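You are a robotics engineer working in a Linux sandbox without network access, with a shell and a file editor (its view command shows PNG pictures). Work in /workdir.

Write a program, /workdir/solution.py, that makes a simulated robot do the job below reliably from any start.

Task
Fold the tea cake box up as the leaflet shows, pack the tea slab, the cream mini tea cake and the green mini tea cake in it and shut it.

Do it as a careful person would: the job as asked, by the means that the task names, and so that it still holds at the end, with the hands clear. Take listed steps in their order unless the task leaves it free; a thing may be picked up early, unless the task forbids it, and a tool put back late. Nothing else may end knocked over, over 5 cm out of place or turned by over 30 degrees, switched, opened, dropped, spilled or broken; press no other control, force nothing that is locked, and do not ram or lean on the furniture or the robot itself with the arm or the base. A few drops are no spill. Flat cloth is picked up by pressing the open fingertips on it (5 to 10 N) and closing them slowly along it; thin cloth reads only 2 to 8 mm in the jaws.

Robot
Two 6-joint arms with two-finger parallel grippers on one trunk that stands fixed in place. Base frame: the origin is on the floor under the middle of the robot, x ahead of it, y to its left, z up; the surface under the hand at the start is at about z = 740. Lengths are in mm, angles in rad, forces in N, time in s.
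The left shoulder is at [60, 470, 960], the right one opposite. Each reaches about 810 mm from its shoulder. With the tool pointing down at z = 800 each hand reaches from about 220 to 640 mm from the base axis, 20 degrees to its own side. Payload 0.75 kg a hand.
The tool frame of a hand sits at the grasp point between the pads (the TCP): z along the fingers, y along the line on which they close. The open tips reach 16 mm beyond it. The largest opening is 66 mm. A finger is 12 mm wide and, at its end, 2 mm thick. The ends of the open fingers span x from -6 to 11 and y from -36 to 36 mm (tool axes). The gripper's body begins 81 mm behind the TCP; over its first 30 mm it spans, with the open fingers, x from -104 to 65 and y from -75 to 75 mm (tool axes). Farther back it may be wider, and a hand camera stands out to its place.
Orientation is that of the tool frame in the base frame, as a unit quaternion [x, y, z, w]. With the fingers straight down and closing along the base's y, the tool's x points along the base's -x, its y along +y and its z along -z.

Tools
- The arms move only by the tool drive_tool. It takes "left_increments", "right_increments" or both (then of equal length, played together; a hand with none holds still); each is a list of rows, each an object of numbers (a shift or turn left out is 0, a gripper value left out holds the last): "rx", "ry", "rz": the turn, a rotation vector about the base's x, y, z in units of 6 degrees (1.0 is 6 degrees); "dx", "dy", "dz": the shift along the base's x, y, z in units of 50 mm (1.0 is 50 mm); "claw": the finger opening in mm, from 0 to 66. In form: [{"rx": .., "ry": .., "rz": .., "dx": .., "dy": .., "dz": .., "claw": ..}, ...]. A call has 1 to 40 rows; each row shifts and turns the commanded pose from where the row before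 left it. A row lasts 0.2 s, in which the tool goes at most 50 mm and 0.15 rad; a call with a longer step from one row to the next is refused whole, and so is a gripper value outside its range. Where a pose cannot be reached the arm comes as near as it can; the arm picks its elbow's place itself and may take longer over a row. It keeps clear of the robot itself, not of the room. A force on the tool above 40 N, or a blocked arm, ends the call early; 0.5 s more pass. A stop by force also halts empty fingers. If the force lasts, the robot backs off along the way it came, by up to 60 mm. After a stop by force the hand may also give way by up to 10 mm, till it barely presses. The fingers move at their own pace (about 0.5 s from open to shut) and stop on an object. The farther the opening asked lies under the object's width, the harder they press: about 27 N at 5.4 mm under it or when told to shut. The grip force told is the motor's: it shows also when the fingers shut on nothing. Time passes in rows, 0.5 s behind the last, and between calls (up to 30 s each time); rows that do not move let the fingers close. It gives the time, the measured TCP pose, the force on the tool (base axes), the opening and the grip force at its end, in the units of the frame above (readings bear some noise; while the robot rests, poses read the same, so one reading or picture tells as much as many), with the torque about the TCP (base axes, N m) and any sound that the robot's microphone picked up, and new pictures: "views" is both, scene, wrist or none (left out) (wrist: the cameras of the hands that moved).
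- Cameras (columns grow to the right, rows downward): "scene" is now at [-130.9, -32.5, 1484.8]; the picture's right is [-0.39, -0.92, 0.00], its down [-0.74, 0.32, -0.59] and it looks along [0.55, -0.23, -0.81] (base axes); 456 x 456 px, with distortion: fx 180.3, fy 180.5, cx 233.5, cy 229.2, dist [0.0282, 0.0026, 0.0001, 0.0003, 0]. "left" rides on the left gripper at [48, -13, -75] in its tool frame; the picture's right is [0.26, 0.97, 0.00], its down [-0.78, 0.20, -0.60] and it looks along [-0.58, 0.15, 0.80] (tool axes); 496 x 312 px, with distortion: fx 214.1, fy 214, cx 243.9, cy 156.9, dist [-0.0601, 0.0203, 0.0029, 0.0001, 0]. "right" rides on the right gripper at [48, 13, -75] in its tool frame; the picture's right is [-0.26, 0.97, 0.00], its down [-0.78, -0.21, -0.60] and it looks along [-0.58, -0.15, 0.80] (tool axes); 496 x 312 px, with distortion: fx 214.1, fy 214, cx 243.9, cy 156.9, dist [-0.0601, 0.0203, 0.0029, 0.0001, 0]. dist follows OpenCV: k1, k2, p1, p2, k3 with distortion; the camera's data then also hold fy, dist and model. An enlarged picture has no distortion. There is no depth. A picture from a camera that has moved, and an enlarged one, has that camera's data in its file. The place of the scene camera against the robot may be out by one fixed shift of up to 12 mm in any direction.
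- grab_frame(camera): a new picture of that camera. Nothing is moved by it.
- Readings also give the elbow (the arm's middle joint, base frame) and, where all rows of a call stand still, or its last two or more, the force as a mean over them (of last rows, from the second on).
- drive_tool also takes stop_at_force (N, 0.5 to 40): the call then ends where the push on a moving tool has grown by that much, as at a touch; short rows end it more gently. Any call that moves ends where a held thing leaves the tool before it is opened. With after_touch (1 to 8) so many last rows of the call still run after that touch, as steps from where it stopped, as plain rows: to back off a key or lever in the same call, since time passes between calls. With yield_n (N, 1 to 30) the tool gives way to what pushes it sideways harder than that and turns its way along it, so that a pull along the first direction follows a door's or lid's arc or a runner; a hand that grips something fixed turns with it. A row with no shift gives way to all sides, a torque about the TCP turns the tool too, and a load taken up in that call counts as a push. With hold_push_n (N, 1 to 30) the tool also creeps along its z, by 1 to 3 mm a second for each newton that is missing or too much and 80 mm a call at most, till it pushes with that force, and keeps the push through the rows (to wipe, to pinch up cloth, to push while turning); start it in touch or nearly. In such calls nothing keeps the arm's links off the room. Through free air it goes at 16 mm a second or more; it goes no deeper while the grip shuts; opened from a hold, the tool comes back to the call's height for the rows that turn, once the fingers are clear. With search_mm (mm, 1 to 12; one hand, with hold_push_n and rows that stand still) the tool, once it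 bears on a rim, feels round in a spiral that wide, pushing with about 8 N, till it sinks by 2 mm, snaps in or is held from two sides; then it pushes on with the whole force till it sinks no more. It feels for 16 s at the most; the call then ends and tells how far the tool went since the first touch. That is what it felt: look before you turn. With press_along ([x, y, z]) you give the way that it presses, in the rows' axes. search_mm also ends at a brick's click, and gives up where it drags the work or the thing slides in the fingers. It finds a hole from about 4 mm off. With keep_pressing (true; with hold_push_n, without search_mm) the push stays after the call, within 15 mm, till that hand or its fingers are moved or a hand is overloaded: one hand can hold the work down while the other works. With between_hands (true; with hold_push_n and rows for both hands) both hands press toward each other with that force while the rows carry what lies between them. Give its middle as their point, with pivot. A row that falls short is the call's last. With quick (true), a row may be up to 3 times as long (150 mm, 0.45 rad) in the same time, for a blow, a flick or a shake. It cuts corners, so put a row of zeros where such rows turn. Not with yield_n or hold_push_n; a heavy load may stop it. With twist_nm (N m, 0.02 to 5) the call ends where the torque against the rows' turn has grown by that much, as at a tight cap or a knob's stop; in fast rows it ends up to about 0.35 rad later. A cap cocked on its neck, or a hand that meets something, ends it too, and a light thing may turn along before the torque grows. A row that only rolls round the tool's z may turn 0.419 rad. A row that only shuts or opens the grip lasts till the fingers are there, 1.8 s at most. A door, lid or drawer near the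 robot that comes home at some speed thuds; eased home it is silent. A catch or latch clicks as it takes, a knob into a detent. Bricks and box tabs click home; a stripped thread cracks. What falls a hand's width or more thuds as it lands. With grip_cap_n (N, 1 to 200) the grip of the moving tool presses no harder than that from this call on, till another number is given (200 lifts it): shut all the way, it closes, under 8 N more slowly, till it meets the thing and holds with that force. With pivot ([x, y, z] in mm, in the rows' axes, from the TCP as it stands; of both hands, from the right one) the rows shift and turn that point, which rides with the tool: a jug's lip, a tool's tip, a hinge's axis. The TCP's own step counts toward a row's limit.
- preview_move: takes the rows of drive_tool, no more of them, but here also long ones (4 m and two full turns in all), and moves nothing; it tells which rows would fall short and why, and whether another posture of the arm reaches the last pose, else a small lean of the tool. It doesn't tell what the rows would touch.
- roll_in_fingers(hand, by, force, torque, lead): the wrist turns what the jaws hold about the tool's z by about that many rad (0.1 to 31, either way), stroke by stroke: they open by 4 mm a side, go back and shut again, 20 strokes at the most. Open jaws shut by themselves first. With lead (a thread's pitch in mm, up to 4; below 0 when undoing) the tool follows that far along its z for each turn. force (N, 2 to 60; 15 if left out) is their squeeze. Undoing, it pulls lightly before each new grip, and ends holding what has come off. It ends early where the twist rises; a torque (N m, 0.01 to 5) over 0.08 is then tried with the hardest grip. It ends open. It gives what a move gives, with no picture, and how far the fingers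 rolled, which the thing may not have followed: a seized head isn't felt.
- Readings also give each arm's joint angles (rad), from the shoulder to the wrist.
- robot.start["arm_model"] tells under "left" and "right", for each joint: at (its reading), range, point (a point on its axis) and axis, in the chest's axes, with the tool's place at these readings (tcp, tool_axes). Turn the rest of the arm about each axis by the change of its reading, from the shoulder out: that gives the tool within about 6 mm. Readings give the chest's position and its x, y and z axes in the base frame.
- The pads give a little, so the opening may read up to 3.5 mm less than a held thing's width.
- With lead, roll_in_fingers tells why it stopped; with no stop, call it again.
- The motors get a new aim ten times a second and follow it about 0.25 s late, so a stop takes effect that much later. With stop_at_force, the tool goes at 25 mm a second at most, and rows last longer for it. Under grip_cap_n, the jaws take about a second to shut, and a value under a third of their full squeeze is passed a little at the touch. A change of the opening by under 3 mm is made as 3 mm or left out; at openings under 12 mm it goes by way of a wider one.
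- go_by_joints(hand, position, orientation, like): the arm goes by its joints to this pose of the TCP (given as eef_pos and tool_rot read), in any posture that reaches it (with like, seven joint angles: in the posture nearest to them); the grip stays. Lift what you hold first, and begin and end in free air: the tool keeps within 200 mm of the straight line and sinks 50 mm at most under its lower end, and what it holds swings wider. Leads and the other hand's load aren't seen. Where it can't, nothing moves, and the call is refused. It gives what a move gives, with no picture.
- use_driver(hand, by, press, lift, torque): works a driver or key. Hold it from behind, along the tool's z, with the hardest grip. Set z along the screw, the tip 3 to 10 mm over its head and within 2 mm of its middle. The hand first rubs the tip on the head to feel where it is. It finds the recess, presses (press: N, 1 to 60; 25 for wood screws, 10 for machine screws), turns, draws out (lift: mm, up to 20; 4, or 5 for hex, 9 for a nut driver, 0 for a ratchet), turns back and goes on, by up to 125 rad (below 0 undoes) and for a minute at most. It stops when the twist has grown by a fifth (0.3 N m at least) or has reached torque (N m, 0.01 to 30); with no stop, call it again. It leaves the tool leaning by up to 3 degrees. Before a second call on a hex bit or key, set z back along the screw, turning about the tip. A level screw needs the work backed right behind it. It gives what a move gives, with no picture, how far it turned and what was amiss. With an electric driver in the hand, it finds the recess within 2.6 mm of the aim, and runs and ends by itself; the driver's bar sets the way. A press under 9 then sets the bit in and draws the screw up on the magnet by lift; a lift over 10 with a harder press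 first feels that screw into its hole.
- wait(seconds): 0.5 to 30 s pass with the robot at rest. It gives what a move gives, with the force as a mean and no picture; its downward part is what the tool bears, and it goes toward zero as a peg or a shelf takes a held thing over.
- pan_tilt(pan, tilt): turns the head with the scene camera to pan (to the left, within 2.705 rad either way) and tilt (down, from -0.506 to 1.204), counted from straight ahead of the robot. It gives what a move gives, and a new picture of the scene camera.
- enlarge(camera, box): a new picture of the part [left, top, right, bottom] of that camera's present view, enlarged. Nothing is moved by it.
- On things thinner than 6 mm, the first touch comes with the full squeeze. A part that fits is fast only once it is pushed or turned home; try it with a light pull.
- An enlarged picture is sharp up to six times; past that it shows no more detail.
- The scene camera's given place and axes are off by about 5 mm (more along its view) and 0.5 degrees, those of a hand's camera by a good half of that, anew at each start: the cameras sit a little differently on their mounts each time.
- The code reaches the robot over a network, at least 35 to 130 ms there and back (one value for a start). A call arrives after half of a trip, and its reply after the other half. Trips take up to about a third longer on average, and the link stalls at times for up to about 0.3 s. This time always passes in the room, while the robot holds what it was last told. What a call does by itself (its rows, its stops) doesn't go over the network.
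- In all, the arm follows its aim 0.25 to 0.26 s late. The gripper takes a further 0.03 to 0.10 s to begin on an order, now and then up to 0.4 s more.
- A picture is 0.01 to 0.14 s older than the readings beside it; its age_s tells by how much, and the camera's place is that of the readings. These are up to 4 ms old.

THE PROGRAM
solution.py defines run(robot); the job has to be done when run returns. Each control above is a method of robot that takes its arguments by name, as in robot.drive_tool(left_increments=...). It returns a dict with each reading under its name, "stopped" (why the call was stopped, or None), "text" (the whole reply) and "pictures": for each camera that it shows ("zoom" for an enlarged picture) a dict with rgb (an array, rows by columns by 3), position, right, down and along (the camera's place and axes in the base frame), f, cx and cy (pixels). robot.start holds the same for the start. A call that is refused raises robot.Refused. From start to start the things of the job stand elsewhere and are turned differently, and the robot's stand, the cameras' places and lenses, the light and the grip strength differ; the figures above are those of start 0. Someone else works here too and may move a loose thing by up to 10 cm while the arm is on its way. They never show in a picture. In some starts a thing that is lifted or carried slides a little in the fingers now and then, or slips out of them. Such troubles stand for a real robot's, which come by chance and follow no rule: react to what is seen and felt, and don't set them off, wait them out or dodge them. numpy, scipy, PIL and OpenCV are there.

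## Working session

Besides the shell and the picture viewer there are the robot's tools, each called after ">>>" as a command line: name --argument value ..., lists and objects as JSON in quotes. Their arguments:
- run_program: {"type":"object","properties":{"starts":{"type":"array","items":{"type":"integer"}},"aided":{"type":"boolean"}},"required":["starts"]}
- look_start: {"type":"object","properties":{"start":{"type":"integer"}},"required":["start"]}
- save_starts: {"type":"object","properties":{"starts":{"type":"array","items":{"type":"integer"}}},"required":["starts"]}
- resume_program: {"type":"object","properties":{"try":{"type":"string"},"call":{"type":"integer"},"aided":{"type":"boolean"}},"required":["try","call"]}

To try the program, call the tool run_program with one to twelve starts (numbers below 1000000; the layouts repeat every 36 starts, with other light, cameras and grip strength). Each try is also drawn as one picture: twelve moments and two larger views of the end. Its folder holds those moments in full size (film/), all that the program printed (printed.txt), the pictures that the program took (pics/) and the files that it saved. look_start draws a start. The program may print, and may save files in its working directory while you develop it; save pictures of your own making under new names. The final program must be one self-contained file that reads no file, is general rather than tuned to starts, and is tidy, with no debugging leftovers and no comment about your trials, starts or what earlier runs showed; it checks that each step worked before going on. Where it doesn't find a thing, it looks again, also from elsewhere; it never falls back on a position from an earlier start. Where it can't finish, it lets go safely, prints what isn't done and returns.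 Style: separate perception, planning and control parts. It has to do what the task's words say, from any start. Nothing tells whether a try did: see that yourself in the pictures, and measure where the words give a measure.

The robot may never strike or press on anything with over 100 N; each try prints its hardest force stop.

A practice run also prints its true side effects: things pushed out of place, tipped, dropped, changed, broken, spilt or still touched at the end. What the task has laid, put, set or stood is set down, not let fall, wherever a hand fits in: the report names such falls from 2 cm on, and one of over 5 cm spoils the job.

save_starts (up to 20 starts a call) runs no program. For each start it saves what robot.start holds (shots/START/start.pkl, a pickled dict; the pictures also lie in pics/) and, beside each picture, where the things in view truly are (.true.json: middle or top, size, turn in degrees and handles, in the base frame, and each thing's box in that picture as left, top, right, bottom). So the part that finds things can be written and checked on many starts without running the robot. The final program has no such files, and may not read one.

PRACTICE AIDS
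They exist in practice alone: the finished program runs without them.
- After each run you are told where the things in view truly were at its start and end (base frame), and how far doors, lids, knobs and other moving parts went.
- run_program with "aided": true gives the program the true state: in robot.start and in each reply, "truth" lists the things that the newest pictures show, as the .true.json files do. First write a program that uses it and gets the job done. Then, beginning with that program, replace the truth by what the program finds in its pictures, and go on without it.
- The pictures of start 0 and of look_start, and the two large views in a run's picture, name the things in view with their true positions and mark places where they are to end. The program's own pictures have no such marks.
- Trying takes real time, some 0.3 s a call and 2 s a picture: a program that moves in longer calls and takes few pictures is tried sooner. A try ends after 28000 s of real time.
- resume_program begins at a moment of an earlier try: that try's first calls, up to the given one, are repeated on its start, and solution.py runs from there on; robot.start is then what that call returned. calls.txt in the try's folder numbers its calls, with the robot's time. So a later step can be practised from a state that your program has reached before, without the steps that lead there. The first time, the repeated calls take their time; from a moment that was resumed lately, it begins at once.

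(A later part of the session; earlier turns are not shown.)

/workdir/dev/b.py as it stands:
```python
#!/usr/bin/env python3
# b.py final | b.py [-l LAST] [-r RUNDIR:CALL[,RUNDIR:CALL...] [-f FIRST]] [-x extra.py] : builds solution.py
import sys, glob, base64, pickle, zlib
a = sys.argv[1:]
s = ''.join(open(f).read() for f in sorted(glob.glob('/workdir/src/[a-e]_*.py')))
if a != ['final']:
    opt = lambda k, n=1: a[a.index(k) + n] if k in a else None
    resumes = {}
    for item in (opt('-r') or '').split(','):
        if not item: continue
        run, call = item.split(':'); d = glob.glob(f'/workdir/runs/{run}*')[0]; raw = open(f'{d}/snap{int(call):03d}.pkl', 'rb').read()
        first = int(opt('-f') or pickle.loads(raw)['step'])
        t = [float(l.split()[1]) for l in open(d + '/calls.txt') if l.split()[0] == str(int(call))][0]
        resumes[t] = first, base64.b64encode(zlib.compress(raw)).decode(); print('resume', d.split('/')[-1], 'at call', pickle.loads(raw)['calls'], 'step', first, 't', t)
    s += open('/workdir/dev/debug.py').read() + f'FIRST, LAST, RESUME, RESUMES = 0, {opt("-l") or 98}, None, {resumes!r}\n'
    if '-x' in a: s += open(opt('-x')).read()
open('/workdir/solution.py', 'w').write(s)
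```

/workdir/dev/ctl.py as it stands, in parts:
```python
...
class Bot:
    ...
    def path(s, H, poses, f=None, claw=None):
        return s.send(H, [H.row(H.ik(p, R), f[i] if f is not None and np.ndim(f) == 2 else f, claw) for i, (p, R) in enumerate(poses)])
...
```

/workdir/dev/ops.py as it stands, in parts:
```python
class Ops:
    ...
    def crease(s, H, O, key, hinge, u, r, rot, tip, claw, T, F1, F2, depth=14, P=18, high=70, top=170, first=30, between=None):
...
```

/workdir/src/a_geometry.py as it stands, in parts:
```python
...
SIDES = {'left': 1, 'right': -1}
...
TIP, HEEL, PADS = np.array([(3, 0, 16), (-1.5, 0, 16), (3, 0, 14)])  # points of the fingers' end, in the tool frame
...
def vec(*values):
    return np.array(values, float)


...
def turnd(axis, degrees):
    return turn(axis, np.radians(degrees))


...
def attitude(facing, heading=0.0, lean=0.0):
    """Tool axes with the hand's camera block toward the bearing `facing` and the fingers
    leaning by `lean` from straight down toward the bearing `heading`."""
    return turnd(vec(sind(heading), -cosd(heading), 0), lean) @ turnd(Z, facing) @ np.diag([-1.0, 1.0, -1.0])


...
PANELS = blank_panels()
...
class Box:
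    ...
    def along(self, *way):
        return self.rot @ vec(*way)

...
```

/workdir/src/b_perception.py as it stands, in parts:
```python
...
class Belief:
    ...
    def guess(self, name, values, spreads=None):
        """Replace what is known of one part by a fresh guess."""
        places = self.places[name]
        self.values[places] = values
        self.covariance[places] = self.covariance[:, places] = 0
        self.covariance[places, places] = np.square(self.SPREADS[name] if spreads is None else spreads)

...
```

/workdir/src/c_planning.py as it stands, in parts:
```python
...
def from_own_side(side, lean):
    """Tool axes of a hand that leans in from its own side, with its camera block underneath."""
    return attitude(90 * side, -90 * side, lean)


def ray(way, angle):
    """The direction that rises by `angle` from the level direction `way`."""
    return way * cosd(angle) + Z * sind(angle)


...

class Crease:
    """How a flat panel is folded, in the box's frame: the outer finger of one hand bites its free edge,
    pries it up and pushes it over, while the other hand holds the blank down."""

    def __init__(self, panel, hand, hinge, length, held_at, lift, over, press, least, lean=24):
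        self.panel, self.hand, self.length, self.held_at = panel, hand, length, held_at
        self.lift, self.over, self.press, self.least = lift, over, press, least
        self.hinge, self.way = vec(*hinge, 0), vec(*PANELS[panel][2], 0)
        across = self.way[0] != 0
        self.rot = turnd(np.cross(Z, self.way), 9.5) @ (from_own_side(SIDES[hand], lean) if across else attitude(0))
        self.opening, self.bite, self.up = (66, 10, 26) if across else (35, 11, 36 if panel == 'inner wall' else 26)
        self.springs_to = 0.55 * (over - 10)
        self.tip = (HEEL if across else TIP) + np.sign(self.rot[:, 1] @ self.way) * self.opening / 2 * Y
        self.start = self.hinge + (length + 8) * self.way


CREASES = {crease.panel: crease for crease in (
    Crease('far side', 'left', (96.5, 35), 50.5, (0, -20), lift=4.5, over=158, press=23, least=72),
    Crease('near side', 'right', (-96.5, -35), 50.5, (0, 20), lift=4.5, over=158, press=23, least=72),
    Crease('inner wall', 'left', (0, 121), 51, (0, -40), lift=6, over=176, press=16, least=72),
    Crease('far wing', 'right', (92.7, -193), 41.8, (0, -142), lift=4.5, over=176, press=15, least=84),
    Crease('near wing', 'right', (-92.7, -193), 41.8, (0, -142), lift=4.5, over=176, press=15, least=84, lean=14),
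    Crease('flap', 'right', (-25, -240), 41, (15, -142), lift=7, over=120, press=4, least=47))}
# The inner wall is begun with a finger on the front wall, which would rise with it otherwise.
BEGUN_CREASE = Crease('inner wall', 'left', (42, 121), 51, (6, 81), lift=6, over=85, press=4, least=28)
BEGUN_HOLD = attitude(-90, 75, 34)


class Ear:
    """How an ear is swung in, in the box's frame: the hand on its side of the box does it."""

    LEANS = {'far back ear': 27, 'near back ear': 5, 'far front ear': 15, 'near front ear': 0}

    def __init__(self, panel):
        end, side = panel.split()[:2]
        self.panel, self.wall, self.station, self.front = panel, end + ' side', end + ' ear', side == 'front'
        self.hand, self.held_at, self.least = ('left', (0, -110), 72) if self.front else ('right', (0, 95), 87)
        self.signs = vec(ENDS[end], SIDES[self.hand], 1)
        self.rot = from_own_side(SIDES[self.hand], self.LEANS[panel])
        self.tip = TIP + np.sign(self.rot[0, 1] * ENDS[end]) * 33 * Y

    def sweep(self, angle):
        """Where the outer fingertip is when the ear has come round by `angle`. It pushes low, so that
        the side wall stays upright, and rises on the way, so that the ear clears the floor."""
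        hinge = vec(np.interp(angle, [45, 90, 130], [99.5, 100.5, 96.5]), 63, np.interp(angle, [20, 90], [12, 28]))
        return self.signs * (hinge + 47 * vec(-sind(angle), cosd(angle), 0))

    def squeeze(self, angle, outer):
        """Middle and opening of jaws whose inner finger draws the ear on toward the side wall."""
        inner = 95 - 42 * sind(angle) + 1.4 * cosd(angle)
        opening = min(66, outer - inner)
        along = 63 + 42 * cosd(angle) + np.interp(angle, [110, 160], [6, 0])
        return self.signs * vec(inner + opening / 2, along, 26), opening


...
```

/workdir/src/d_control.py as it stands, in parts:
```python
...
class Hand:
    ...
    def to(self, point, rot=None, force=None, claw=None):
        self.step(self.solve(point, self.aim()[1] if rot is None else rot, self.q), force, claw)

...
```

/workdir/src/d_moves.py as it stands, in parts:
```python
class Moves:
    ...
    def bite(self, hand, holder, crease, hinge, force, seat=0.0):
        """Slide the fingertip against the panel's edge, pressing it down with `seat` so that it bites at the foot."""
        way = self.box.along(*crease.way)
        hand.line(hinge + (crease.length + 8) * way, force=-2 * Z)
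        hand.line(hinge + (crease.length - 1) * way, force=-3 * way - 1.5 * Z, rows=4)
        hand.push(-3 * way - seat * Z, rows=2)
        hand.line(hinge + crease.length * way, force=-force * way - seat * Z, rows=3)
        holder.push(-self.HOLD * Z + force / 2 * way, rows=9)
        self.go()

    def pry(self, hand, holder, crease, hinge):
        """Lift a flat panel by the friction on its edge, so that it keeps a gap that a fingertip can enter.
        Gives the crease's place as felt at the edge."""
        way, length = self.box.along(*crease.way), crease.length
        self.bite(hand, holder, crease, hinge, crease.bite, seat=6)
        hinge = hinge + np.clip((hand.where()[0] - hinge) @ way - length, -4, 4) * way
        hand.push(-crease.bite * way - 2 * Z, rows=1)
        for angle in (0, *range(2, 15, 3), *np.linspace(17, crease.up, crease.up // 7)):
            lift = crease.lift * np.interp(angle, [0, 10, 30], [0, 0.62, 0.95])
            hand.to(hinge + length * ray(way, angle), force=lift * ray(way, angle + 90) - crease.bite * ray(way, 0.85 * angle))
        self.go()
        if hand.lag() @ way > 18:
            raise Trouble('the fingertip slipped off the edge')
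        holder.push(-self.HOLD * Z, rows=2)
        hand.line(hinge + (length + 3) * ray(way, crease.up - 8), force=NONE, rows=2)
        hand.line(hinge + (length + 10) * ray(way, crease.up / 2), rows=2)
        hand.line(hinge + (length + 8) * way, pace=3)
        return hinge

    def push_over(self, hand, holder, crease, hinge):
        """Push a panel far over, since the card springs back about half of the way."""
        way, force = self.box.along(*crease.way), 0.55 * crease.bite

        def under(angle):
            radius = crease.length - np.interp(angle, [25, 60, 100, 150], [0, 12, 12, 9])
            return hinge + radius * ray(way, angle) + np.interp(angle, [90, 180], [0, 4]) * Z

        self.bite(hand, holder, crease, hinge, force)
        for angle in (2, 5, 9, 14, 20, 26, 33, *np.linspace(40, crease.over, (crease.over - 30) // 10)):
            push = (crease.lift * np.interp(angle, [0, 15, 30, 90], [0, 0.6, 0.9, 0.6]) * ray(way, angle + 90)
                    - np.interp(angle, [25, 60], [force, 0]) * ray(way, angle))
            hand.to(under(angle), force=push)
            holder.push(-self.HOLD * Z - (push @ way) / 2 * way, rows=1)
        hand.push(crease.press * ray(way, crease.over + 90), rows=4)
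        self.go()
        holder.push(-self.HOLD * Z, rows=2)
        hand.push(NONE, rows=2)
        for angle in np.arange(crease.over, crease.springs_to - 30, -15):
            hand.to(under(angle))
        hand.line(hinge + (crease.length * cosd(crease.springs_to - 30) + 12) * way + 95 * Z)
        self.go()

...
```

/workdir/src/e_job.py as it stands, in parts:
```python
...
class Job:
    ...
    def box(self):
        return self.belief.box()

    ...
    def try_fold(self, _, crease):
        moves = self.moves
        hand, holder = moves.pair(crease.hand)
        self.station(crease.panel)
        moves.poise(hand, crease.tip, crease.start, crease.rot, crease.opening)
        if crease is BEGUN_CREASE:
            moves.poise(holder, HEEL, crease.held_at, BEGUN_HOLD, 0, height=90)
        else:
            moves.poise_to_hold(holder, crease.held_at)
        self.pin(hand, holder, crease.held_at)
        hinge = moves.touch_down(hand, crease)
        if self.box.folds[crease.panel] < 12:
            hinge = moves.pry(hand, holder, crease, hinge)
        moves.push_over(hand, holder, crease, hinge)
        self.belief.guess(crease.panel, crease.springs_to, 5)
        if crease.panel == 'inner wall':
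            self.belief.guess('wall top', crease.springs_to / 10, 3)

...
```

>>> resume_program --try "053_start5" --call 173 --aided true

```text
start 5: the program ran to its end; ended at 620 s after 124 calls; force stops 0; side effects: none; picture: runs/054_start5/film.png
truly, at the start (base frame, mm): tea cake box middle [394.0, 104.0, 741.0], turned 177.0 degrees; tea slab middle [381.0, -268.0, 750.0], turned 155.0 degrees; tea cake box inside top [393.0, 102.0, 743.0], turned 177.0 degrees; mini tea cake middle [490.0, -294.0, 750.0], turned -36.0 degrees; mini tea cake middle [350.0, -437.0, 750.0], turned 154.0 degrees; tea cake box back wall middle [389.0, 12.0, 741.0], turned to -0.0 degrees (shut 90.0, open 0.0); tea cake box right back ear middle [268.0, 19.0, 741.0], turned to 0.0 degrees (shut 90.0, open 0.0); tea cake box right side middle [272.0, 110.0, 741.0], turned to 0.0 degrees (shut 90.0, open 0.0); tea cake box lid middle [385.0, -74.0, 741.0], turned to -0.0 degrees (shut 90.0, open 0.0); tea cake box right lid wing middle [274.0, -71.0, 741.0], turned to 0.0 degrees (shut 90.0, open 0.0); tea cake box front wall middle [398.0, 196.0, 741.0], turned to -0.0 degrees (shut 90.0, open 0.0); tea cake box right front ear middle [277.0, 202.0, 741.0], turned to -0.0 degrees (shut 90.0, open 0.0); tea cake box left back ear middle [510.0, 7.0, 741.0], turned to 0.0 degrees (shut 90.0, open 0.0); tea cake box left side middle [515.0, 98.0, 741.0], turned to 0.0 degrees (shut 90.0, open 0.0); tea cake box wall top middle [400.0, 224.0, 741.0], turned to -0.0 degrees (shut 90.0, open 0.0); tea cake box left lid wing middle [495.0, -83.0, 741.0], turned to 0.0 degrees (shut 90.0, open 0.0)
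truly, at the end (base frame, mm): tea cake box middle [372.0, 53.0, 742.0], turned 173.0 degrees; tea slab middle [339.0, -305.0, 750.0], turned -180.0 degrees; tea cake box inside top [372.0, 51.0, 743.0], turned 173.0 degrees; mini tea cake middle [350.0, -437.0, 750.0], turned 154.0 degrees; tea cake box right front ear middle [309.0, 129.0, 771.0], turned to 80.7 degrees (shut 90.0, open 0.0); tea cake box left front ear middle [453.0, 114.0, 771.0], turned to 75.1 degrees (shut 90.0, open 0.0); tea cake box front wall middle [383.0, 144.0, 741.0], turned to 0.0 degrees (shut 90.0, open 0.0); tea cake box wall top middle [386.0, 172.0, 742.0], turned to 0.7 degrees (shut 90.0, open 0.0); tea cake box inner wall middle [390.0, 200.0, 742.0], turned to 0.4 degrees (shut 90.0, open 0.0); tea cake box right side middle [272.0, 65.0, 766.0], turned to 81.1 degrees (shut 90.0, open 0.0); tea cake box left side middle [472.0, 40.0, 766.0], turned to 80.5 degrees (shut 90.0, open 0.0); tea cake box left back ear middle [437.0, -16.0, 771.0], turned to 95.8 degrees (shut 90.0, open 0.0); tea cake box right back ear middle [292.0, 1.0, 771.0], turned to 95.1 degrees (shut 90.0, open 0.0); tea cake box back wall middle [361.0, -38.0, 742.0], turned to -0.1 degrees (shut 90.0, open 0.0); leaflet middle [643.0, 285.0, 873.0], turned -82.0 degrees; tea cake box lid middle [350.0, -124.0, 741.0], turned to 0.1 degrees (shut 90.0, open 0.0)
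truly, parts that move: tea cake box back wall turns from 90 (shut) to 0 (open) degrees: -0 at the start, -0.3 to 0.1 on the way, -0.1 at the end; tea cake box right back ear turns from 90 (shut) to 0 (open) degrees: 0 at the start, -38.6 to 172 on the way, 95.1 at the end; tea cake box right side turns from 90 (shut) to 0 (open) degrees: 0 at the start, 0 to 150.8 on the way, 81.1 at the end; tea cake box lid turns from 90 (shut) to 0 (open) degrees: -0 at the start, -0.1 to 0.2 on the way, 0.1 at the end; tea cake box right lid wing turns from 90 (shut) to 0 (open) degrees: 0 at the start, 0 to 0.3 on the way, 0.3 at the end; tea cake box front wall turns from 90 (shut) to 0 (open) degrees: -0 at the start, -0.1 to 0.2 on the way, 0 at the end; tea cake box right front ear turns from 90 (shut) to 0 (open) degrees: -0 at the start, -38.7 to 81.5 on the way, 80.7 at the end; tea cake box left back ear turns from 90 (shut) to 0 (open) degrees: 0 at the start, -32.4 to 172 on the way, 95.8 at the end
185 X 9.5 35 0 11 42 down 0.4 bite [ 39.5 172.3   0.3] | 0/3/2 dz 0.0 | 0/6/5 dz 0.1 | 0/9/8 dz 0.5 [378.  54.   0.]
193 X 9.5 35 0 7 42 down 0.4 bite [ 39.1 172.8   0.5] | 0/3/2 dz 0.3 | 0/6/5 dz 0.8 | 0/0/0 dz 22.9 SLIP [378.  53.   0.]
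201 X 9.5 35 0 11 50 down 0.5 bite [ 48.8 173.1   0.2] | 0/2/2 dz 0.2 | 0/7/6 dz 0.4 | 0/10/10 dz 0.6 [377.  53.  -1.]
209 X 9.5 35 0 11 80 down 0.5 bite [ 78.3 170.1   0.5] | 0/3/3 dz -0.0 | 0/8/7 dz -0.4 | 0/12/11 dz -0.5 [374.  52.  -4.]
217 X 6.5 40 0 11 50 down 0.4 bite [ 48.5 172.8   0.3] | 0/2/2 dz 0.1 | 0/6/5 dz 0.3 | 0/9/9 dz 0.3 [373.  52.  -5.]
225 X 6.5 40 0 7 50 down 0.6 bite [ 48.1 173.4   0.5] | 0/2/2 dz 0.1 | 0/6/5 dz 0.7 | 0/8/8 dz 1.0 [373.  52.  -5.]
233 X 13 35 0 11 42 down 0.7 bite [ 39.5 173.5   0.6] | 0/1/1 dz 0.5 | 0/6/6 dz 0.5 | 0/9/9 dz 0.9 [372.  52.  -6.]
241 X 13 35 0 7 42 down 0.8 bite [ 40.4 173.5   0.8] | 0/2/1 dz 0.6 | 0/5/5 dz 0.9 | 0/8/8 dz 1.1 [372.  51.  -6.]
249 X 20 30 0 11 42 down 1.2 bite [ 41.8 173.9   1.4] | 0/3/3 dz 1.0 | 0/7/6 dz 1.1 | 0/0/-0 dz 22.3 SLIP [372.  52.  -6.]
257 X 9.5 35 12 11 25 down 1.0 bite [ 24.  170.5   0.8] | 0/2/1 dz 0.2 | 0/5/5 dz 0.1 | 0/9/8 dz -0.1 [372.  52.  -6.]
265 X 9.5 35 12 7 25 down 0.8 bite [ 23.  170.4   0.8] | 0/3/2 dz 0.2 | 0/6/6 dz 0.1 | 0/9/8 dz -0.0 [372.  51.  -7.]
272 X 9.5 35 12 5 25 down 0.7 bite [ 23.8 170.9   1. ] | 0/3/2 dz 0.3 | 0/1/0 dz 15.9 SLIP [371.  51.  -7.]
280 X 6 45 12 7 42 down 0.6 bite [ 41.  173.3   0.7] | 0/3/2 dz -0.4 | 0/7/6 dz 0.3 | 0/10/9 dz 0.9 [371.  51.  -7.]
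288 X 6 45 12 5 42 down 0.8 bite [ 43.  174.    0.9] | 0/4/3 dz 0.7 | 0/7/6 dz 0.8 | 0/0/-0 dz 21.0 SLIP [371.  51.  -7.]
295 X 13 35 12 7 25 down 1.1 bite [ 24.2 170.6   0.8] | 0/3/2 dz 0.5 | 0/1/0 dz 15.9 SLIP [371.  51.  -7.]
The box is folded, packed and shut.
297 end t=620 fw=0 top=0 inn=0 bw=0 lid=0 flap=0 FS=82 Ffe=76 Fbe=96 Fw=0 NS=80 Nfe=82 Nbe=96 Nw=0
```

```bash
cd /workdir; python3 - <<'EOF'
import sys; sys.path.insert(0,'dev'); from sub import sub
s=open('src/c_planning.py').read()
a=s.index('class Crease:'); b=s.index('class Ear:')
s=s[:a]+'''class Crease:
    """How a flat panel is folded, in the box's frame: the outer finger of one hand bites its free edge,
    pries it `up` and pushes it `over`, while the other hand holds the blank down at `held_at`.

    `lift` is the push round the crease, `press` the last push, and `least` the fold that has to remain.
    The finger goes on pushing toward the crease with `chock`, which fades out between the angles `fade`.
    """

    def __init__(self, panel, hand, hinge, length, held_at, lift, least, over=None, press=0, lean=0, up=26,
                 chock=5.5, fade=(25, 60)):
        self.panel, self.hand, self.length, self.held_at = panel, hand, length, held_at
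        self.lift, self.least, self.over, self.press = lift, least, over, press
        self.up, self.chock, self.fade = up, chock, fade
        self.hinge, self.way = vec(*hinge, 0), vec(*PANELS[panel][2], 0)
        across = self.way[0] != 0
        upright = from_own_side(SIDES[hand], lean) if across else attitude(0, 180, lean)
        self.rot = turnd(np.cross(Z, self.way), 9.5) @ upright
        self.opening, self.bite = (66, 10) if across else (35, 11)
        self.springs_to = 0.55 * (over - 10) if over else 0.3 * up
        self.tip = (HEEL if lean else TIP) + np.sign(self.rot[:, 1] @ self.way) * self.opening / 2 * Y
        self.start = self.hinge + (length + 8) * self.way


CREASES = {crease.panel: crease for crease in (
    Crease('far side', 'left', (96.5, 35), 50.5, (0, -20), lift=4.5, least=72, over=158, press=23, lean=24),
    Crease('near side', 'right', (-96.5, -35), 50.5, (0, 20), lift=4.5, least=72, over=158, press=23, lean=24),
    Crease('inner wall', 'left', (0, 121), 51, (0, -40), lift=5, least=72, over=176, press=16, chock=8, fade=(40, 80)),
    Crease('far wing', 'right', (92.7, -193), 41.8, (0, -142), lift=4.5, least=84, over=176, press=15, lean=24),
    Crease('near wing', 'right', (-92.7, -193), 41.8, (0, -142), lift=4.5, least=84, over=176, press=15, lean=14),
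    Crease('flap', 'right', (-25, -240), 41, (15, -142), lift=7, least=47, over=120, press=4))}
# The inner wall's crease is first softened with a finger on the front wall, or the creases beside it would give instead.
BEGUN_CREASE = Crease('inner wall', 'left', (24, 121), 51, (6, 81), lift=6, least=9, lean=14, up=52)
BEGUN_HOLD = attitude(-90, 75, 34)


'''+s[b:]
open('src/c_planning.py','w').write(s)
sub('src/d_moves.py',
("""            hand.to(hinge + length * ray(way, angle), force=lift * ray(way, angle + 90) - crease.bite * ray(way, 0.85 * angle))
""","""            bite = crease.bite * np.interp(angle, [35, 55], [1, 0.75])
            hand.to(hinge + length * ray(way, angle), force=lift * ray(way, angle + 90) - bite * ray(way, 0.85 * angle))
"""),
("        way, force = self.box.along(*crease.way), 0.55 * crease.bite\n","        way = self.box.along(*crease.way)\n"),
("self.bite(hand, holder, crease, hinge, force)","self.bite(hand, holder, crease, hinge, crease.chock)"),
("np.interp(angle, [25, 60], [force, 0])","np.interp(angle, crease.fade, [crease.chock, 0])"))
sub('src/e_job.py',
("""        if self.box.folds[crease.panel] < 12:
            hinge = moves.pry(hand, holder, crease, hinge)
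        moves.push_over(hand, holder, crease, hinge)
""","""        if self.box.folds[crease.panel] < 7 or not crease.over:
            hinge = moves.pry(hand, holder, crease, hinge)
        if crease.over:
            moves.push_over(hand, holder, crease, hinge)
"""),("self.belief.guess('wall top', crease.springs_to / 10, 3)","self.belief.guess('wall top', crease.springs_to / 9 - 1, 2)"))
EOF
python3 dev/dry.py 8 2>&1 | cut -c1-900; python3 dev/b.py -r 053_start5:173,053_start1:202,053_start8:183
```

```text
== layout 8 [343. 135.  -1.]
The box is folded, packed and shut.
   calls 246 pics 100 time 776 [[316, 55, 0], [412, 55, 0], [336, 55, 0], [393, 55, 0], [350, 47, 0], [326, 115, 0], [403, 115, 0], [380, 45, 0]]
    1:touch_down<try_fold stand=9; 1:bite<pry stand=9; 1:bite<push_over stand=9; 7:bite<pry hands=8; 7:pry<try_fold hands=8; 7:lift_clear<fold hands=12; 9:park<latch hands=9; 13:park<look stand=8
resume 053_start5 at call 173 step 7 t 433.3
resume 053_start1 at call 202 step 7 t 476.8
resume 053_start8 at call 183 step 7 t 456.2
```

>>> resume_program --try "053_start5" --call 173 --aided true

```text
start 5: the program ran to its end; ended at 988 s after 271 calls; force stops 1, the hardest at 40 N; side effects: none; picture: runs/055_start5/film.png
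truly, at the start (base frame, mm): tea cake box middle [394.0, 104.0, 741.0], turned 177.0 degrees; tea slab middle [381.0, -268.0, 750.0], turned 155.0 degrees; tea cake box inside top [393.0, 102.0, 743.0], turned 177.0 degrees; mini tea cake middle [490.0, -294.0, 750.0], turned -36.0 degrees; mini tea cake middle [350.0, -437.0, 750.0], turned 154.0 degrees; tea cake box back wall middle [389.0, 12.0, 741.0], turned to -0.0 degrees (shut 90.0, open 0.0); tea cake box right back ear middle [268.0, 19.0, 741.0], turned to 0.0 degrees (shut 90.0, open 0.0); tea cake box right side middle [272.0, 110.0, 741.0], turned to 0.0 degrees (shut 90.0, open 0.0); tea cake box lid middle [385.0, -74.0, 741.0], turned to -0.0 degrees (shut 90.0, open 0.0); tea cake box right lid wing middle [274.0, -71.0, 741.0], turned to 0.0 degrees (shut 90.0, open 0.0); tea cake box front wall middle [398.0, 196.0, 741.0], turned to -0.0 degrees (shut 90.0, open 0.0); tea cake box right front ear middle [277.0, 202.0, 741.0], turned to -0.0 degrees (shut 90.0, open 0.0); tea cake box left back ear middle [510.0, 7.0, 741.0], turned to 0.0 degrees (shut 90.0, open 0.0); tea cake box left side middle [515.0, 98.0, 741.0], turned to 0.0 degrees (shut 90.0, open 0.0); tea cake box wall top middle [400.0, 224.0, 741.0], turned to -0.0 degrees (shut 90.0, open 0.0); tea cake box left lid wing middle [495.0, -83.0, 741.0], turned to 0.0 degrees (shut 90.0, open 0.0)
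truly, at the end (base frame, mm): tea cake box middle [358.0, 54.0, 741.0], turned 174.0 degrees; tea slab middle [339.0, -305.0, 750.0], turned -180.0 degrees; tea cake box inside top [357.0, 53.0, 743.0], turned 174.0 degrees; mini tea cake middle [490.0, -294.0, 750.0], turned -36.0 degrees; mini tea cake middle [350.0, -437.0, 750.0], turned 154.0 degrees; tea cake box lid flap middle [331.0, -204.0, 742.0], turned to 0.4 degrees (shut 90.0, open 0.0); tea cake box wall top middle [368.0, 153.0, 784.0], turned to 26.6 degrees (shut 90.0, open 0.0); tea cake box inner wall middle [366.0, 132.0, 798.0], turned to 75.2 degrees (shut 90.0, open 0.0); tea cake box right front ear middle [293.0, 129.0, 771.0], turned to 80.8 degrees (shut 90.0, open 0.0); tea cake box front wall middle [366.0, 137.0, 761.0], turned to 50.4 degrees (shut 90.0, open 0.0); leaflet middle [643.0, 285.0, 873.0], turned -82.0 degrees; tea cake box lid middle [340.0, -123.0, 742.0], turned to -0.0 degrees (shut 90.0, open 0.0); tea cake box left lid wing middle [449.0, -137.0, 742.0], turned to 0.3 degrees (shut 90.0, open 0.0); tea cake box left front ear middle [437.0, 115.0, 771.0], turned to 79.2 degrees (shut 90.0, open 0.0); tea cake box right lid wing middle [229.0, -115.0, 742.0], turned to 1.3 degrees (shut 90.0, open 0.0); blue sample tube middle [428.0, -760.0, 803.0], turned -90.0 degrees
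truly, parts that move: tea cake box back wall turns from 90 (shut) to 0 (open) degrees: -0 at the start, -0.4 to 10.2 on the way, 0 at the end; tea cake box right back ear turns from 90 (shut) to 0 (open) degrees: 0 at the start, 0 to 95.2 on the way, 73 at the end; tea cake box right side turns from 90 (shut) to 0 (open) degrees: 0 at the start, 0 to 92.1 on the way, 81.2 at the end; tea cake box lid turns from 90 (shut) to 0 (open) degrees: -0 at the start, -0.2 to 0.3 on the way, -0 at the end; tea cake box right lid wing turns from 90 (shut) to 0 (open) degrees: 0 at the start, 0 to 1.3 on the way, 1.3 at the end; tea cake box front wall turns from 90 (shut) to 0 (open) degrees: -0 at the start, -1.7 to 92 on the way, 50.4 at the end; tea cake box right front ear turns from 90 (shut) to 0 (open) degrees: -0 at the start, -0 to 103.8 on the way, 80.8 at the end; tea cake box left back ear turns from 90 (shut) to 0 (open) degrees: 0 at the start, 0 to 95.9 on the way, 94 at the end
181 TROUBLE the fingertip slipped off the edge
193 TROUBLE the fingertip slipped off the edge
205 TROUBLE the fingertip slipped off the edge
217 TROUBLE the fingertip slipped off the edge
281 TROUBLE the inner wall does not go down
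320 TROUBLE the inner wall does not go down
396 STOP stopped in row 6 (right hand): the force on the tool passed its limit at 40 N (the readings are from after the
396 TROUBLE a move was cut short (stopped in row 6 (right hand): the force on the tool passed its limit at 40 N (the readings are from after the stop); the commanded pose is now the measured one)
443 TROUBLE a move was cut short (stopped in row 6 (right hand): the force on the tool passed its limit at 40 N (the readings are from after the stop); the commanded pose is now the measured one)
Stopped, because a move was cut short (stopped in row 6 (right hand): the force on the tool passed its limit at 40 N (the readings are from after the stop); the commanded pose is now the measured one). Not done: roll the front wall over the ears; fold the far wing; fold the near wing; fold the flap; pack the tea slab; pack the cream cake; pack the green cake; shut the lid
444 end t=988 fw=53 top=11 inn=83 bw=0 lid=0 flap=0 FS=82 Ffe=76 Fbe=96 Fw=0 NS=80 Nfe=82 Nbe=96 Nw=0
```

```bash
cd /workdir; awk '$1<=325' runs/055_start5/log.txt | grep -v -E "^[0-9]+ (confirm|  t<confirm)" | cut -c1-165 | awk 'NR<=7 || $1>=222'
```

```text
174 === 7 bend the inner wall up t=434
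177 pin R[3,84,4] e[-3,3,2] F[2,3,17] o0 
178   s<pin 1.00/54 [380.9  54.3   0.5] err [ 0.9 -1.7 -0.5] 
179 touch_down L[21,180,0] e[-3,0,3] F[-2,3,13] o35 
180 bite L[22,170,0] e[-2,-2,0] F[1,11,10] o36 R[4,84,4] e[-2,3,1] F[2,-4,21] o0 
181 pry L[15,131,41] e[-9,-20,0] F[-1,4,-5] o34 
181 TROUBLE the fingertip slipped off the edge
222   t<look 1.00/455 [383.1  55.6  -1. ] err [ 1.1 -2.4  0. ] fw=0(0) inn=-0(-0) box=[382, 58, -1] 
225 pin R[2,84,4] e[-4,3,2] F[4,8,16] o0 
226   s<pin 0.98/53 [382.9  55.   -1.1] err [ 0.9 -2.  -0.1] 
227 touch_down L[23,181,0] e[-1,1,3] F[-5,4,12] o35 
228 bite L[22,170,0] e[-2,-2,0] F[-2,12,10] o36 R[2,84,4] e[-4,2,1] F[0,-5,20] o0 
229 pry L[23,138,48] e[-1,-13,8] F[-2,8,5] o36 inn=50 top=20 box=[381, 56, -1] 
234   t<look 1.00/490 [381.7  55.7  -1.3] err [ 1.7 -2.3 -0.3] fw=-0(-1) inn=19(16) inn=16 top=4 box=[380, 58, -1] 
234 === 8 crease the inner wall t=585
237 pin R[-2,-37,4] e[-2,3,1] F[0,0,20] o0 
238   s<pin 1.00/54 [382.3  55.7  -1.4] err [ 2.3 -2.3 -0.4] 
239 touch_down L[-3,181,0] e[-3,1,3] F[-2,2,16] o35 inn=8 top=0 
240 bite L[-3,162,1] e[-3,-10,1] F[1,2,1] o35 R[-3,-37,4] e[-2,3,1] F[-3,-8,20] o0 inn=20 top=5 
241 push_over L[1,88,6] e[1,9,-1] F[-3,9,21] o36 R[-3,-37,4] e[-2,3,1] F[0,1,21] o0 inn=154 top=26 
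242 push_over L[-2,160,95] e[-2,2,0] F[4,-3,-2] o35 R[-3,-37,4] e[-2,3,1] F[1,0,21] o0 inn=84 top=10 FS=73 NS=79 
247   t<look 0.90/399 [381.5  56.5  -1.2] err [ 0.5 -1.5 -0.2] fw=0(-0) inn=87(84) 
247 === 9 roll the front wall over the ears t=620
253 station L[-3,50,3] e[-3,0,0] F[-1,1,14] o0 R[-1,-227,3] e[-1,1,1] F[0,-1,12] o0 
254 drag L[-3,41,3] e[-2,1,0] F[-2,4,11] o0 R[4,-236,4] e[-1,1,1] F[2,2,4] o0 box=[382, 50, 0] 
256   t<look 0.90/404 [383.   47.5  -0.5] err [-0.  -1.5 -0.5] 
259 pin R[-34,-35,19] e[6,10,16] F[2,2,29] o0 NS=92 Nbe=92 box=[375, 48, -1] 
260   s<pin 0.76/42 [379.5  45.8  -0.2] err [ 4.5 -2.2  0.8] 
261 grip L[33,125,33] e[-2,2,1] F[0,0,3] o45 
262 grip L[33,124,32] e[-2,1,0] F[2,-2,3] o2 inn=82 top=8 
263 lift_front_wall L[35,117,53] e[0,3,-1] F[1,-1,2] o66 inn=75 fw=-2 bw=10 box=[376, 43, -2] TILT 10 
264 raise_front_wall L[32,54,66] e[-3,5,-4] F[1,4,0] o66 top=9 Nfe=85 fw=63 Ffe=79 FS=72 NS=84 Nbe=70 bw=2 box=[374, 40, -3] TILT 1 
265 STOP stopped in row 6 (left hand): the held thing left the tool; the commanded pose is now the measured one
266 STOP stopped in row 1 (left hand): the held thing left the tool; the commanded pose is now the measured one
267 roll_inner_wall L[35,55,45] e[0,8,-3] F[-4,8,8] o50 inn=99 top=-3 Nfe=83 fw=60 Ffe=78 NS=81 Nbe=73 bw=0 
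268 roll_inner_wall L[35,48,43] e[0,1,2] F[-6,6,12] o50 inn=96 top=0 Nfe=84 fw=67 Ffe=91 Nbe=75 
269 roll_inner_wall L[35,46,42] e[0,-2,4] F[-5,7,20] o50 fw=70 Ffe=94 NS=80 
270 roll_inner_wall L[35,46,42] e[0,-2,4] F[-3,4,21] o50 inn=98 Ffe=96 FS=73 
271 roll_inner_wall L[35,46,41] e[0,-2,4] F[-3,4,24] o50 inn=100 top=-1 Ffe=97 FS=74 
272 roll_inner_wall L[35,46,40] e[0,-2,4] F[-5,5,25] o49 Nbe=76 
273 roll_inner_wall L[35,46,40] e[0,-2,4] F[-4,4,26] o49 inn=101 FS=75 
274 roll_inner_wall L[35,46,40] e[0,-3,4] F[-4,6,25] o49 Ffe=98 
275 roll_inner_wall L[35,46,39] e[0,-3,4] F[-3,4,25] o49 inn=103 FS=77 
276 roll_inner_wall L[35,46,39] e[0,-3,4] F[-3,3,23] o48 
277 roll_inner_wall L[35,46,38] e[0,-3,3] F[-4,3,23] o48 inn=104 Ffe=99 FS=78 
278 roll_inner_wall L[35,46,38] e[0,-3,4] F[-3,4,24] o48 Nfe=86 
279 roll_inner_wall L[35,46,37] e[0,-3,4] F[-4,4,25] o48 inn=104 Ffe=100 FS=79 
280 roll_inner_wall L[35,45,37] e[0,-4,4] F[-3,4,25] o48 Nfe=86 fw=71 
281 roll_inner_wall L[35,45,37] e[0,-4,4] F[-3,3,23] o48 
281 TROUBLE the inner wall does not go down
288   t<look FAIL 0.48/233 [377.5  53.3  -5.5] err [ 4.5 29.3 -0.5] fw=81(40) inn=85 top=6 Nfe=81 fw=40 Ffe=76 box=[373, 24, -5] 
290   t<find_box 0.91/484 [374.5  22.2  -5.5] err [ 1.5 -1.8 -0.5] fw=38(40) 
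296 station L[-2,-25,3] e[-2,0,0] F[0,0,10] o0 R[-1,-227,3] e[-1,1,1] F[-1,-1,13] o0 
297 drag L[-1,4,3] e[-1,4,0] F[4,-4,4] o0 R[20,-202,3] e[0,0,1] F[-2,-4,11] o0 fw=38 box=[377, 49, -1] 
299   t<look 0.88/474 [378.   47.9  -0.9] err [ 1.  -1.1  0.1] 
302 pin R[-40,-45,4] e[0,0,1] F[-4,-5,21] o0 NS=85 Nbe=51 box=[374, 50, -1] 
303   s<pin 0.87/68 [376.9  48.8  -1.1] err [ 2.9 -1.2 -0.1] 
304 raise_front_wall L[33,49,70] e[-2,0,0] F[-1,4,3] o66 inn=80 Nfe=88 fw=84 Ffe=93 FS=75 NS=82 
305 roll_inner_wall L[39,47,53] e[4,0,5] F[-3,2,7] o52 inn=82 fw=86 Ffe=96 FS=76 
306 roll_inner_wall L[38,47,51] e[3,0,4] F[-1,2,8] o52 inn=84 Ffe=97 
307 roll_inner_wall L[38,45,48] e[3,-1,3] F[1,1,9] o52 inn=86 fw=89 Ffe=99 FS=78 
308 roll_inner_wall L[38,43,46] e[3,-4,3] F[0,-1,14] o51 inn=89 Nfe=91 fw=90 Ffe=102 FS=79 
309 roll_inner_wall L[38,43,44] e[3,-4,3] F[2,-3,16] o51 inn=91 Nfe=99 fw=92 Ffe=103 FS=80 
310 roll_inner_wall L[38,43,43] e[3,-5,3] F[1,-3,16] o50 inn=94 Nfe=104 FS=82 
311 roll_inner_wall L[38,43,42] e[3,-5,3] F[1,-2,17] o48 inn=96 
312 roll_inner_wall L[25,55,17] e[-10,7,-21] F[2,-2,2] o46 inn=128 top=12 Nfe=90 fw=89 Ffe=90 FS=88 NS=88 
313 STOP stopped in row 4 (left hand): the held thing left the tool; the commanded pose is now the measured one
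314 roll_inner_wall L[21,57,4] e[-14,1,-19] F[-5,2,11] o28 inn=134 top=14 fw=90 Nbe=49 box=[372, 52, 0] 
315 roll_inner_wall L[23,56,7] e[-12,-6,-11] F[-10,10,19] o29 top=13 Nfe=90 Nbe=50 box=[373, 52, 0] TILT 1 
316 roll_inner_wall L[24,57,7] e[-11,-5,-11] F[1,-2,10] o28 
317 roll_inner_wall L[24,57,7] e[-11,-6,-11] F[-10,10,18] o28 inn=135 box=[374, 51, -1] TILT 1 
318 roll_inner_wall L[24,57,7] e[-11,-6,-11] F[-4,2,16] o28 box=[374, 51, -1] TILT 1 
319 roll_inner_wall L[24,57,7] e[-11,-6,-11] F[-4,4,16] o28 box=[374, 51, -1] TILT 1 
320 roll_inner_wall L[25,57,7] e[-10,-6,-11] F[-4,3,13] o28 
320 TROUBLE the inner wall does not go down
```

```bash
cd /workdir; sed -n 110,140p dev/ops.py | cut -c1-260; grep -l -i "click" runs/0[234]*/printed.txt | tr '\n' ' '; grep -A32 "^let go" runs/036_start5/printed.txt | cut -c1-150; awk '/=== 4/,/=== 5/' runs/053_start5/log.txt | grep -E "swing|nudge|look" | cut -c1-150;  awk '/=== 6/,/=== 7/' runs/053_start5/log.txt | grep -E "swing|nudge|look" | cut -c1-150
```

```text
                O = at(phi, np.interp(phi, [10, 50], [50, 44])); s.jaws(L, O, O + reach(np.interp(phi, [50, 90], [30, 48])), force=3 * (Z * cosd(phi) - g.Rb[:, 1] * sind(phi)))
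            g.rep(L, f'raise{phi}')
    def tuck(s):
        d, L, R, g, W = s.d, s.L, s.R, s.g, s.W
        root = vec(64.5, 57); r = 42
        def pose(th, F):
            O = vec(68.5, np.interp(th, [55, 120, 180], [45, 30, 17])); I = root + np.interp(th, [55, 90], [46, r]) * vec(-sind(th), cosd(th)) + 1.4 * vec(cosd(th), sind(th))
            s.jaws(L, O, I, force=-F * Z, rows=2)
        def inner():
            p, rot = L.where(); p = g.Rb.T @ (p - rot[:, 1] * (L.opening / 2 - 1.5) * np.sign(rot[:, 1] @ g.Rb[:, 1]) - g.c); v = p[1:] - root
            return np.hypot(*v), np.degrees(np.arctan2(-v[0], v[1]))
        for th in (55, 70, 90): pose(th, (th > 80) * 4)
        g.rep(L, 'roll90'); F = 6
        for k in range(12):
            rr, th = inner(); print('   r, th', round(rr), round(th), 'open', L.opening, 'F', F)
            if th > 165: break
            pose(min(178, th + 12), F); g.rep(L, 'roll')
            if inner()[1] < th + 7: F = min(F + 4, 20)
        L.shift(0 * X, claw=0, rows=4, force=-5 * Z); g.rep(L, 'pinch'); print(L.opening); g.zoom(W(0, 60, 20))
        L.shift(0 * X, claw=30, rows=3, force=0 * Z); g.rep(L, 'open'); L.shift(60 * Z); g.rep(L, 'up')
    def move(s, H, x, y, yaw, F=8):
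        g = s.g; H.shift(0 * Z, force=-F * Z, rows=2); s.d.go(); g.take(s.d.reading)
        p, rot = H.aim(); T = turnd(Z, yaw - g.yaw); goal = vec(x, y, TABLE) + T @ (p - g.c)
        H.shift(0 * Z, force=-F * Z + 3 * unit(goal - p), rows=1); H.line(goal, T @ rot, pace=5); H.shift(0 * Z, force=-F * Z, rows=2); g.rep(H, 'moved')
        if hasattr(s, 'fake'): s.fake(x, y, yaw)
    def carry(s, x, y, yaw):
        g, L = s.g, s.L; L.tip = vec(2.5, 0, 16)
        L.swing(s.W(0, 63.5, 90), g.Rb @ attitude(0), claw=40); L.line(s.W(0, 63.5, 28)); L.shift(0 * X, claw=0, rows=7); s.d.go(grip_cap_n=12); g.rep(L, 'grip')
        p, rot = L.aim(); T = turnd(Z, yaw - g.yaw); goal = vec(x, y, TABLE) + T @ (p - g.c)
        L.line(goal, T @ rot, pace=10); L.shift(0 * X, rows=1); L.shift(0 * X, claw=40, rows=4); L.shift(60 * Z); g.rep(L, 'carried')
        if hasattr(s, 'fake'): s.fake(x, y, yaw)
runs/034_start5/printed.txt 144 swing_ear L[55,45,73] e[-1,1,0] F[-2,1,-4] o66 FS=67 Ffe=76 
145 nudge_wall L[116,16,76] e[-1,1,0] F[-1,0,-3] o66 FS=81 
150   t<look 1.00/433 [379.2  54.9   0.6] err [ 1.2 -2.1 -0.4] FS=82(81) Ffe=76(75) 
167 swing_ear L[-55,44,74] e[0,1,1] F[-1,0,-2] o66 NS=72 Nfe=82 
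168 nudge_wall L[-119,15,77] e[-2,0,1] F[0,1,-3] o66 NS=81 
173   t<look 1.00/458 [381.2  54.5   0.6] err [ 1.2 -1.5 -0.4] NS=80(81) Nfe=82(81) 
```

```bash
cd /workdir; for r in 025 026 027 028 029 030 031 032 033 034; do echo "$r: $(grep -c . runs/${r}_start5/printed.txt) $(tail -1 runs/${r}_start5/printed.txt | cut -c1-120)"; done; grep -l "r, th" runs/0[234]*/printed.txt | tr '\n' ' '; f=$(grep -l "r, th" runs/0[234]*/printed.txt | tail -1); grep -B7 -A24 -m1 "r, th" $f | cut -c1-150; grep -v "^$" runs/034_start5/printed.txt | head -20 | cut -c1-170
```

```text
025: 34 up r [ -25.9 -291.2  188.6] e [-0.1  0.9 -1.4] F [ 5  4 -1] 
026: 52 <run_path>.Trouble: a move was cut short (stopped in row 2 (left hand): the held thing left the tool; the commanded pose
027: 74 inn=82.6 fw=52.2 top=30.1 bw=-0.1 Nbe=86.5 Fbe=79.5 NS=83.3 FS=83.3 lid=0.2 Nw=0.2 Fw=0.3 flap=0.0 Nfe=86.1 box=(367, 70
028: 45 <run_path>.Trouble: the right hand cannot reach [326. 129. 781.] [ 62.7  70.   23.9  10.4  72.7 159.1] -3.72305662961491
029: 39 <run_path>.Trouble: a move was cut short (row 3 (row 3: the arm would meet the robot's body; short by 4.0 mm and 0.0 rad
030: 30 <run_path>.Trouble: the right hand cannot reach [330. 106. 795.] [ 68.8  74.5  11.2 -12.   86.9 138.7] 1.014149849119348
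031: 51 <run_path>.Trouble: a move was cut short (row 2 (row 2: the arm would meet the robot's body; short by 3.0 mm and 0.0 rad
032: 38 fw=90.2 inn=120.8 top=46.8 bw=-3.6 Nbe=86.6 Fbe=79.5 NS=87.5 FS=87.4 lid=-1.9 Nw=0.2 Fw=0.3 flap=0.0 Nfe=89.8 box=(418, 
033: 22 fw=89.5 inn=97.8 top=81.3 NS=89.0 FS=89.0 Nbe=86.8 Fbe=79.6 bw=-0.1 lid=0.0 Nw=0.2 Fw=0.3 flap=0.0 box=(388, 60, 11.0, 0
034: 13 fw=89.5 inn=96.5 top=82.6 Nfe=89.6 NS=89.0 FS=89.0 Nbe=86.8 Fbe=79.6 bw=-0.0 lid=0.0 Nw=0.2 Fw=0.3 box=(388, 60, 11.0, 0
runs/026_start5/printed.txt roll90 l [ 3.7 46.8 49.7] e [3.7 1.3 2.1] F [-3  5  7] inn=79.0 top=7.7 fw=88.8 Nbe=87.0 Fbe=79.9 Ffe=87.5 Nfe=89.4 NS=82.8 FS=76.9 box=(370, 53, 7.0,
   r, th 41 85 open 54.2 F 6
roll l [ 4.3 46.5 46.6] e [4.3 0.9 2.3] F [-1  4  8] inn=84.8 fw=89.4 FS=78.1
   r, th 41 92 open 52.0 F 6
roll l [ 4.8 46.1 44.5] e [4.8 0.1 3.5] F [-1  3  8] inn=87.8 fw=90.9 Nfe=94.2 FS=79.2
   r, th 42 97 open 51.5 F 10
roll l [ 5.3 46.2 41.4] e [ 5.3 -0.2  2.8] F [-1  3 12] inn=92.7 Nfe=98.4 FS=80.3
   r, th 42 103 open 49.8 F 14
roll l [-3.7 55.6 24.1] e [ -3.7   8.4 -11.8] F [-2  3  4] inn=117.2 top=13.8 fw=89.6 Nfe=89.5 NS=84.1 FS=84.1
   r, th 42 133 open 47.0 F 14
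   near: hands=7
roll l [-2.3 56.2 20.1] e [-2.3  2.2 -3.8] F [-4  7 14] inn=119.7 top=28.8 NS=85.5 FS=85.5
   r, th 44 150 open 29.8 F 14
   near: hands=-2
!! time: 245.1
left_eef_pos: [362.5, 113.2, 765.4]
left_tool_rot: [-0.06, 0.993, 0.104, -0.012]
left_force: [1.2, -3.0, -0.7]
left_torque: [-0.15, -0.18, 0.02]
left_opening: 22.2
left_gripper_force: 3.5
left_joint angles: [0.909, 0.792, 0.0, 1.37, -0.105, 1.168, 1.079]
left_elbow: [217.0, 268.0, 1128.1]
right_eef_pos: [377.0, -2.2, 759.0]
right_tool_rot: [0.642, 0.727, 0.161, -0.183]
right_force: [-0.6, -0.1, 2.4]
   near: hands=7
pinch l [-4.1 65.5  6.2] e [-1.1  3.8 -2.2] F [ 2 -1  0] fw=90.3 inn=108.6 top=71.6 Nfe=89.8 NS=88.4 FS=88.4 Nbe=86.8 Fbe=79.6 box=(388, 61, 11.0, 0)
     L 8.2 33.0 ['stopped', 'text', 'time', "left joints allow a turn about the tool's z of", 'head pan, tilt', 'truth', 'pictures']
   near: hands=7
open l [-4.  65.4  6.3] e [-1.   3.8 -2.1] F [ 0  0 -1] inn=98.2 top=82.2 SOUND heard: click, click
     L 30.2 0.1 ['stopped', 'text', 'time', "left joints allow a turn about the tool's z of", 'head pan, tilt', 'heard', 'truth', 'pictures']
   near: hands=7
more r [-84.5  56.   52.2] e [-2.5 -3.  -2.8] F [-3 -9 34] inn=96.8 top=83.6
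     L 30.2 0.0 ['stopped', 'text', 'time', "right joints allow a turn about the tool's z of", 'head pan, tilt', 'truth', 'pictures']
   near: hands=7
up r [-84.8  59.1  71.7] e [-3.  -0.9 -3.3] F [ 0 -1 -3] fw=89.5 top=82.6 box=(388, 60, 11.0, 0)
     L 30.2 0.1 ['stopped', 'text', 'time', "right joints allow a turn about the tool's z of", 'head pan, tilt', 'truth', 'pictures']
fw=89.5 inn=96.5 top=82.6 Nfe=89.6 NS=89.0 FS=89.0 Nbe=86.8 Fbe=79.6 bw=-0.0 lid=0.0 Nw=0.2 Fw=0.3 box=(388, 60, 11.0, 0)
```

```bash
cd /workdir; for s in 5 1 8; do awk '/=== 1 /,/=== 3/' runs/053_start$s/log.txt | grep -E "push_over|TROUBLE|look.*S=" | sed -E 's/[LR]\[[^ ]* e[^ ]* F[^ ]* o0//' | cut -c1-150; grep -E "nudge" runs/053_start$s/log.txt | cut -c1-100; done
```

```text
 73 push_over L[59,36,24] e[3,1,5] F[12,-2,23] o66  Fbe=-32 FS=149 Ffe=-32 
 74 push_over L[137,36,96] e[-1,1,1] F[-1,0,-4] o66  FS=81 
 79   t<look 0.87/371 [360.7  65.2   0.3] err [ 1.7 -1.8 -0.7] FS=83(81) Ffe=-31(-31) Fbe=-32(-32) 
 97 push_over  R[-41,-51,4] e[15,-16,-16] F[-5,1,11] o66 NS=3 
 98 push_over  R[-136,-35,96] e[1,0,-1] F[4,6,-3] o66 
103   t<look 0.99/406 [415.2  58.7   1.7] err [ 2.2 -2.3 -0.3] NS=3(3) Nfe=0(0) Nbe=1(0) 
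112 push_over  R[-59,-29,23] e[-3,6,3] F[-11,0,23] o66 Nbe=-39 NS=151 Nfe=-39 box=[415, 61, 2] 
113 push_over  R[-137,-35,96] e[1,0,-1] F[4,5,-3] o66 Nbe=-33 NS=81 Nfe=-33 
118   t<look 1.00/438 [416.7  59.2   1.8] err [ 1.7 -1.8 -0.2] NS=80(81) Nfe=-32(-33) Nbe=-33(-33) 
145 nudge_wall L[116,16,76] e[-1,1,0] F[-1,0,-3] o66 FS=81 
168 nudge_wall L[-119,15,77] e[-2,0,1] F[0,1,-3] o66 NS=81 
117 push_over L[58,35,22] e[3,0,4] F[14,-4,21] o66  Fbe=-31 FS=149 Ffe=-31 
118 push_over L[136,35,95] e[-1,0,0] F[1,-1,-3] o66  Fbe=-26 FS=80 Ffe=-26 
123   t<look 0.98/411 [366.6  60.6   0. ] err [ 0.6 -1.4  0. ] FS=81(80) Ffe=-26(-26) Fbe=-27(-26) 
141 push_over  R[-60,-29,20] e[-3,6,0] F[-11,0,22] o66 Nbe=-50 NS=154 Nfe=-50 
142 push_over  R[-140,-36,92] e[-1,-1,-3] F[3,4,-2] o66 Nbe=-34 NS=82 Nfe=-35 
147   t<look 1.00/408 [429.8  53.4   1.9] err [ 0.8 -0.6 -0.1] NS=81(82) Nfe=-33(-35) Nbe=-34(-34) 
174 nudge_wall L[116,15,76] e[-1,0,0] F[1,0,-3] o66 FS=80 
197 nudge_wall L[-118,15,77] e[-1,0,1] F[0,0,-4] o66 NS=83 
 89 push_over L[59,35,23] e[2,0,4] F[17,-6,20] o66  Fbe=-32 FS=149 Ffe=-32 
 90 push_over L[138,35,95] e[0,0,0] F[-1,1,-3] o66  Fbe=-29 FS=81 Ffe=-29 
 95   t<look 0.80/320 [320.8  65.6   0.5] err [-4.2 -1.4 -0.5] FS=82(80) Ffe=-29(-29) Fbe=-29(-29) 
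113 push_over  R[-58,-31,22] e[-2,4,2] F[-12,-3,24] o66 Nbe=-40 NS=151 Nfe=-40 
114 push_over  R[-138,-37,95] e[0,-2,-1] F[4,3,-3] o66 Nbe=-32 NS=82 Nfe=-34 
119   t<look 0.93/487 [405.3  58.3   1. ] err [-3.7 -1.7  0. ] NS=81(82) Nfe=-33(-34) Nbe=-33(-32) box=[409, 60, 1] 
146 nudge_wall L[118,16,76] e[1,1,0] F[-1,0,-4] o66 FS=80 
178 nudge_wall L[-119,13,77] e[-2,-2,1] F[-1,1,-4] o66 NS=82 
```

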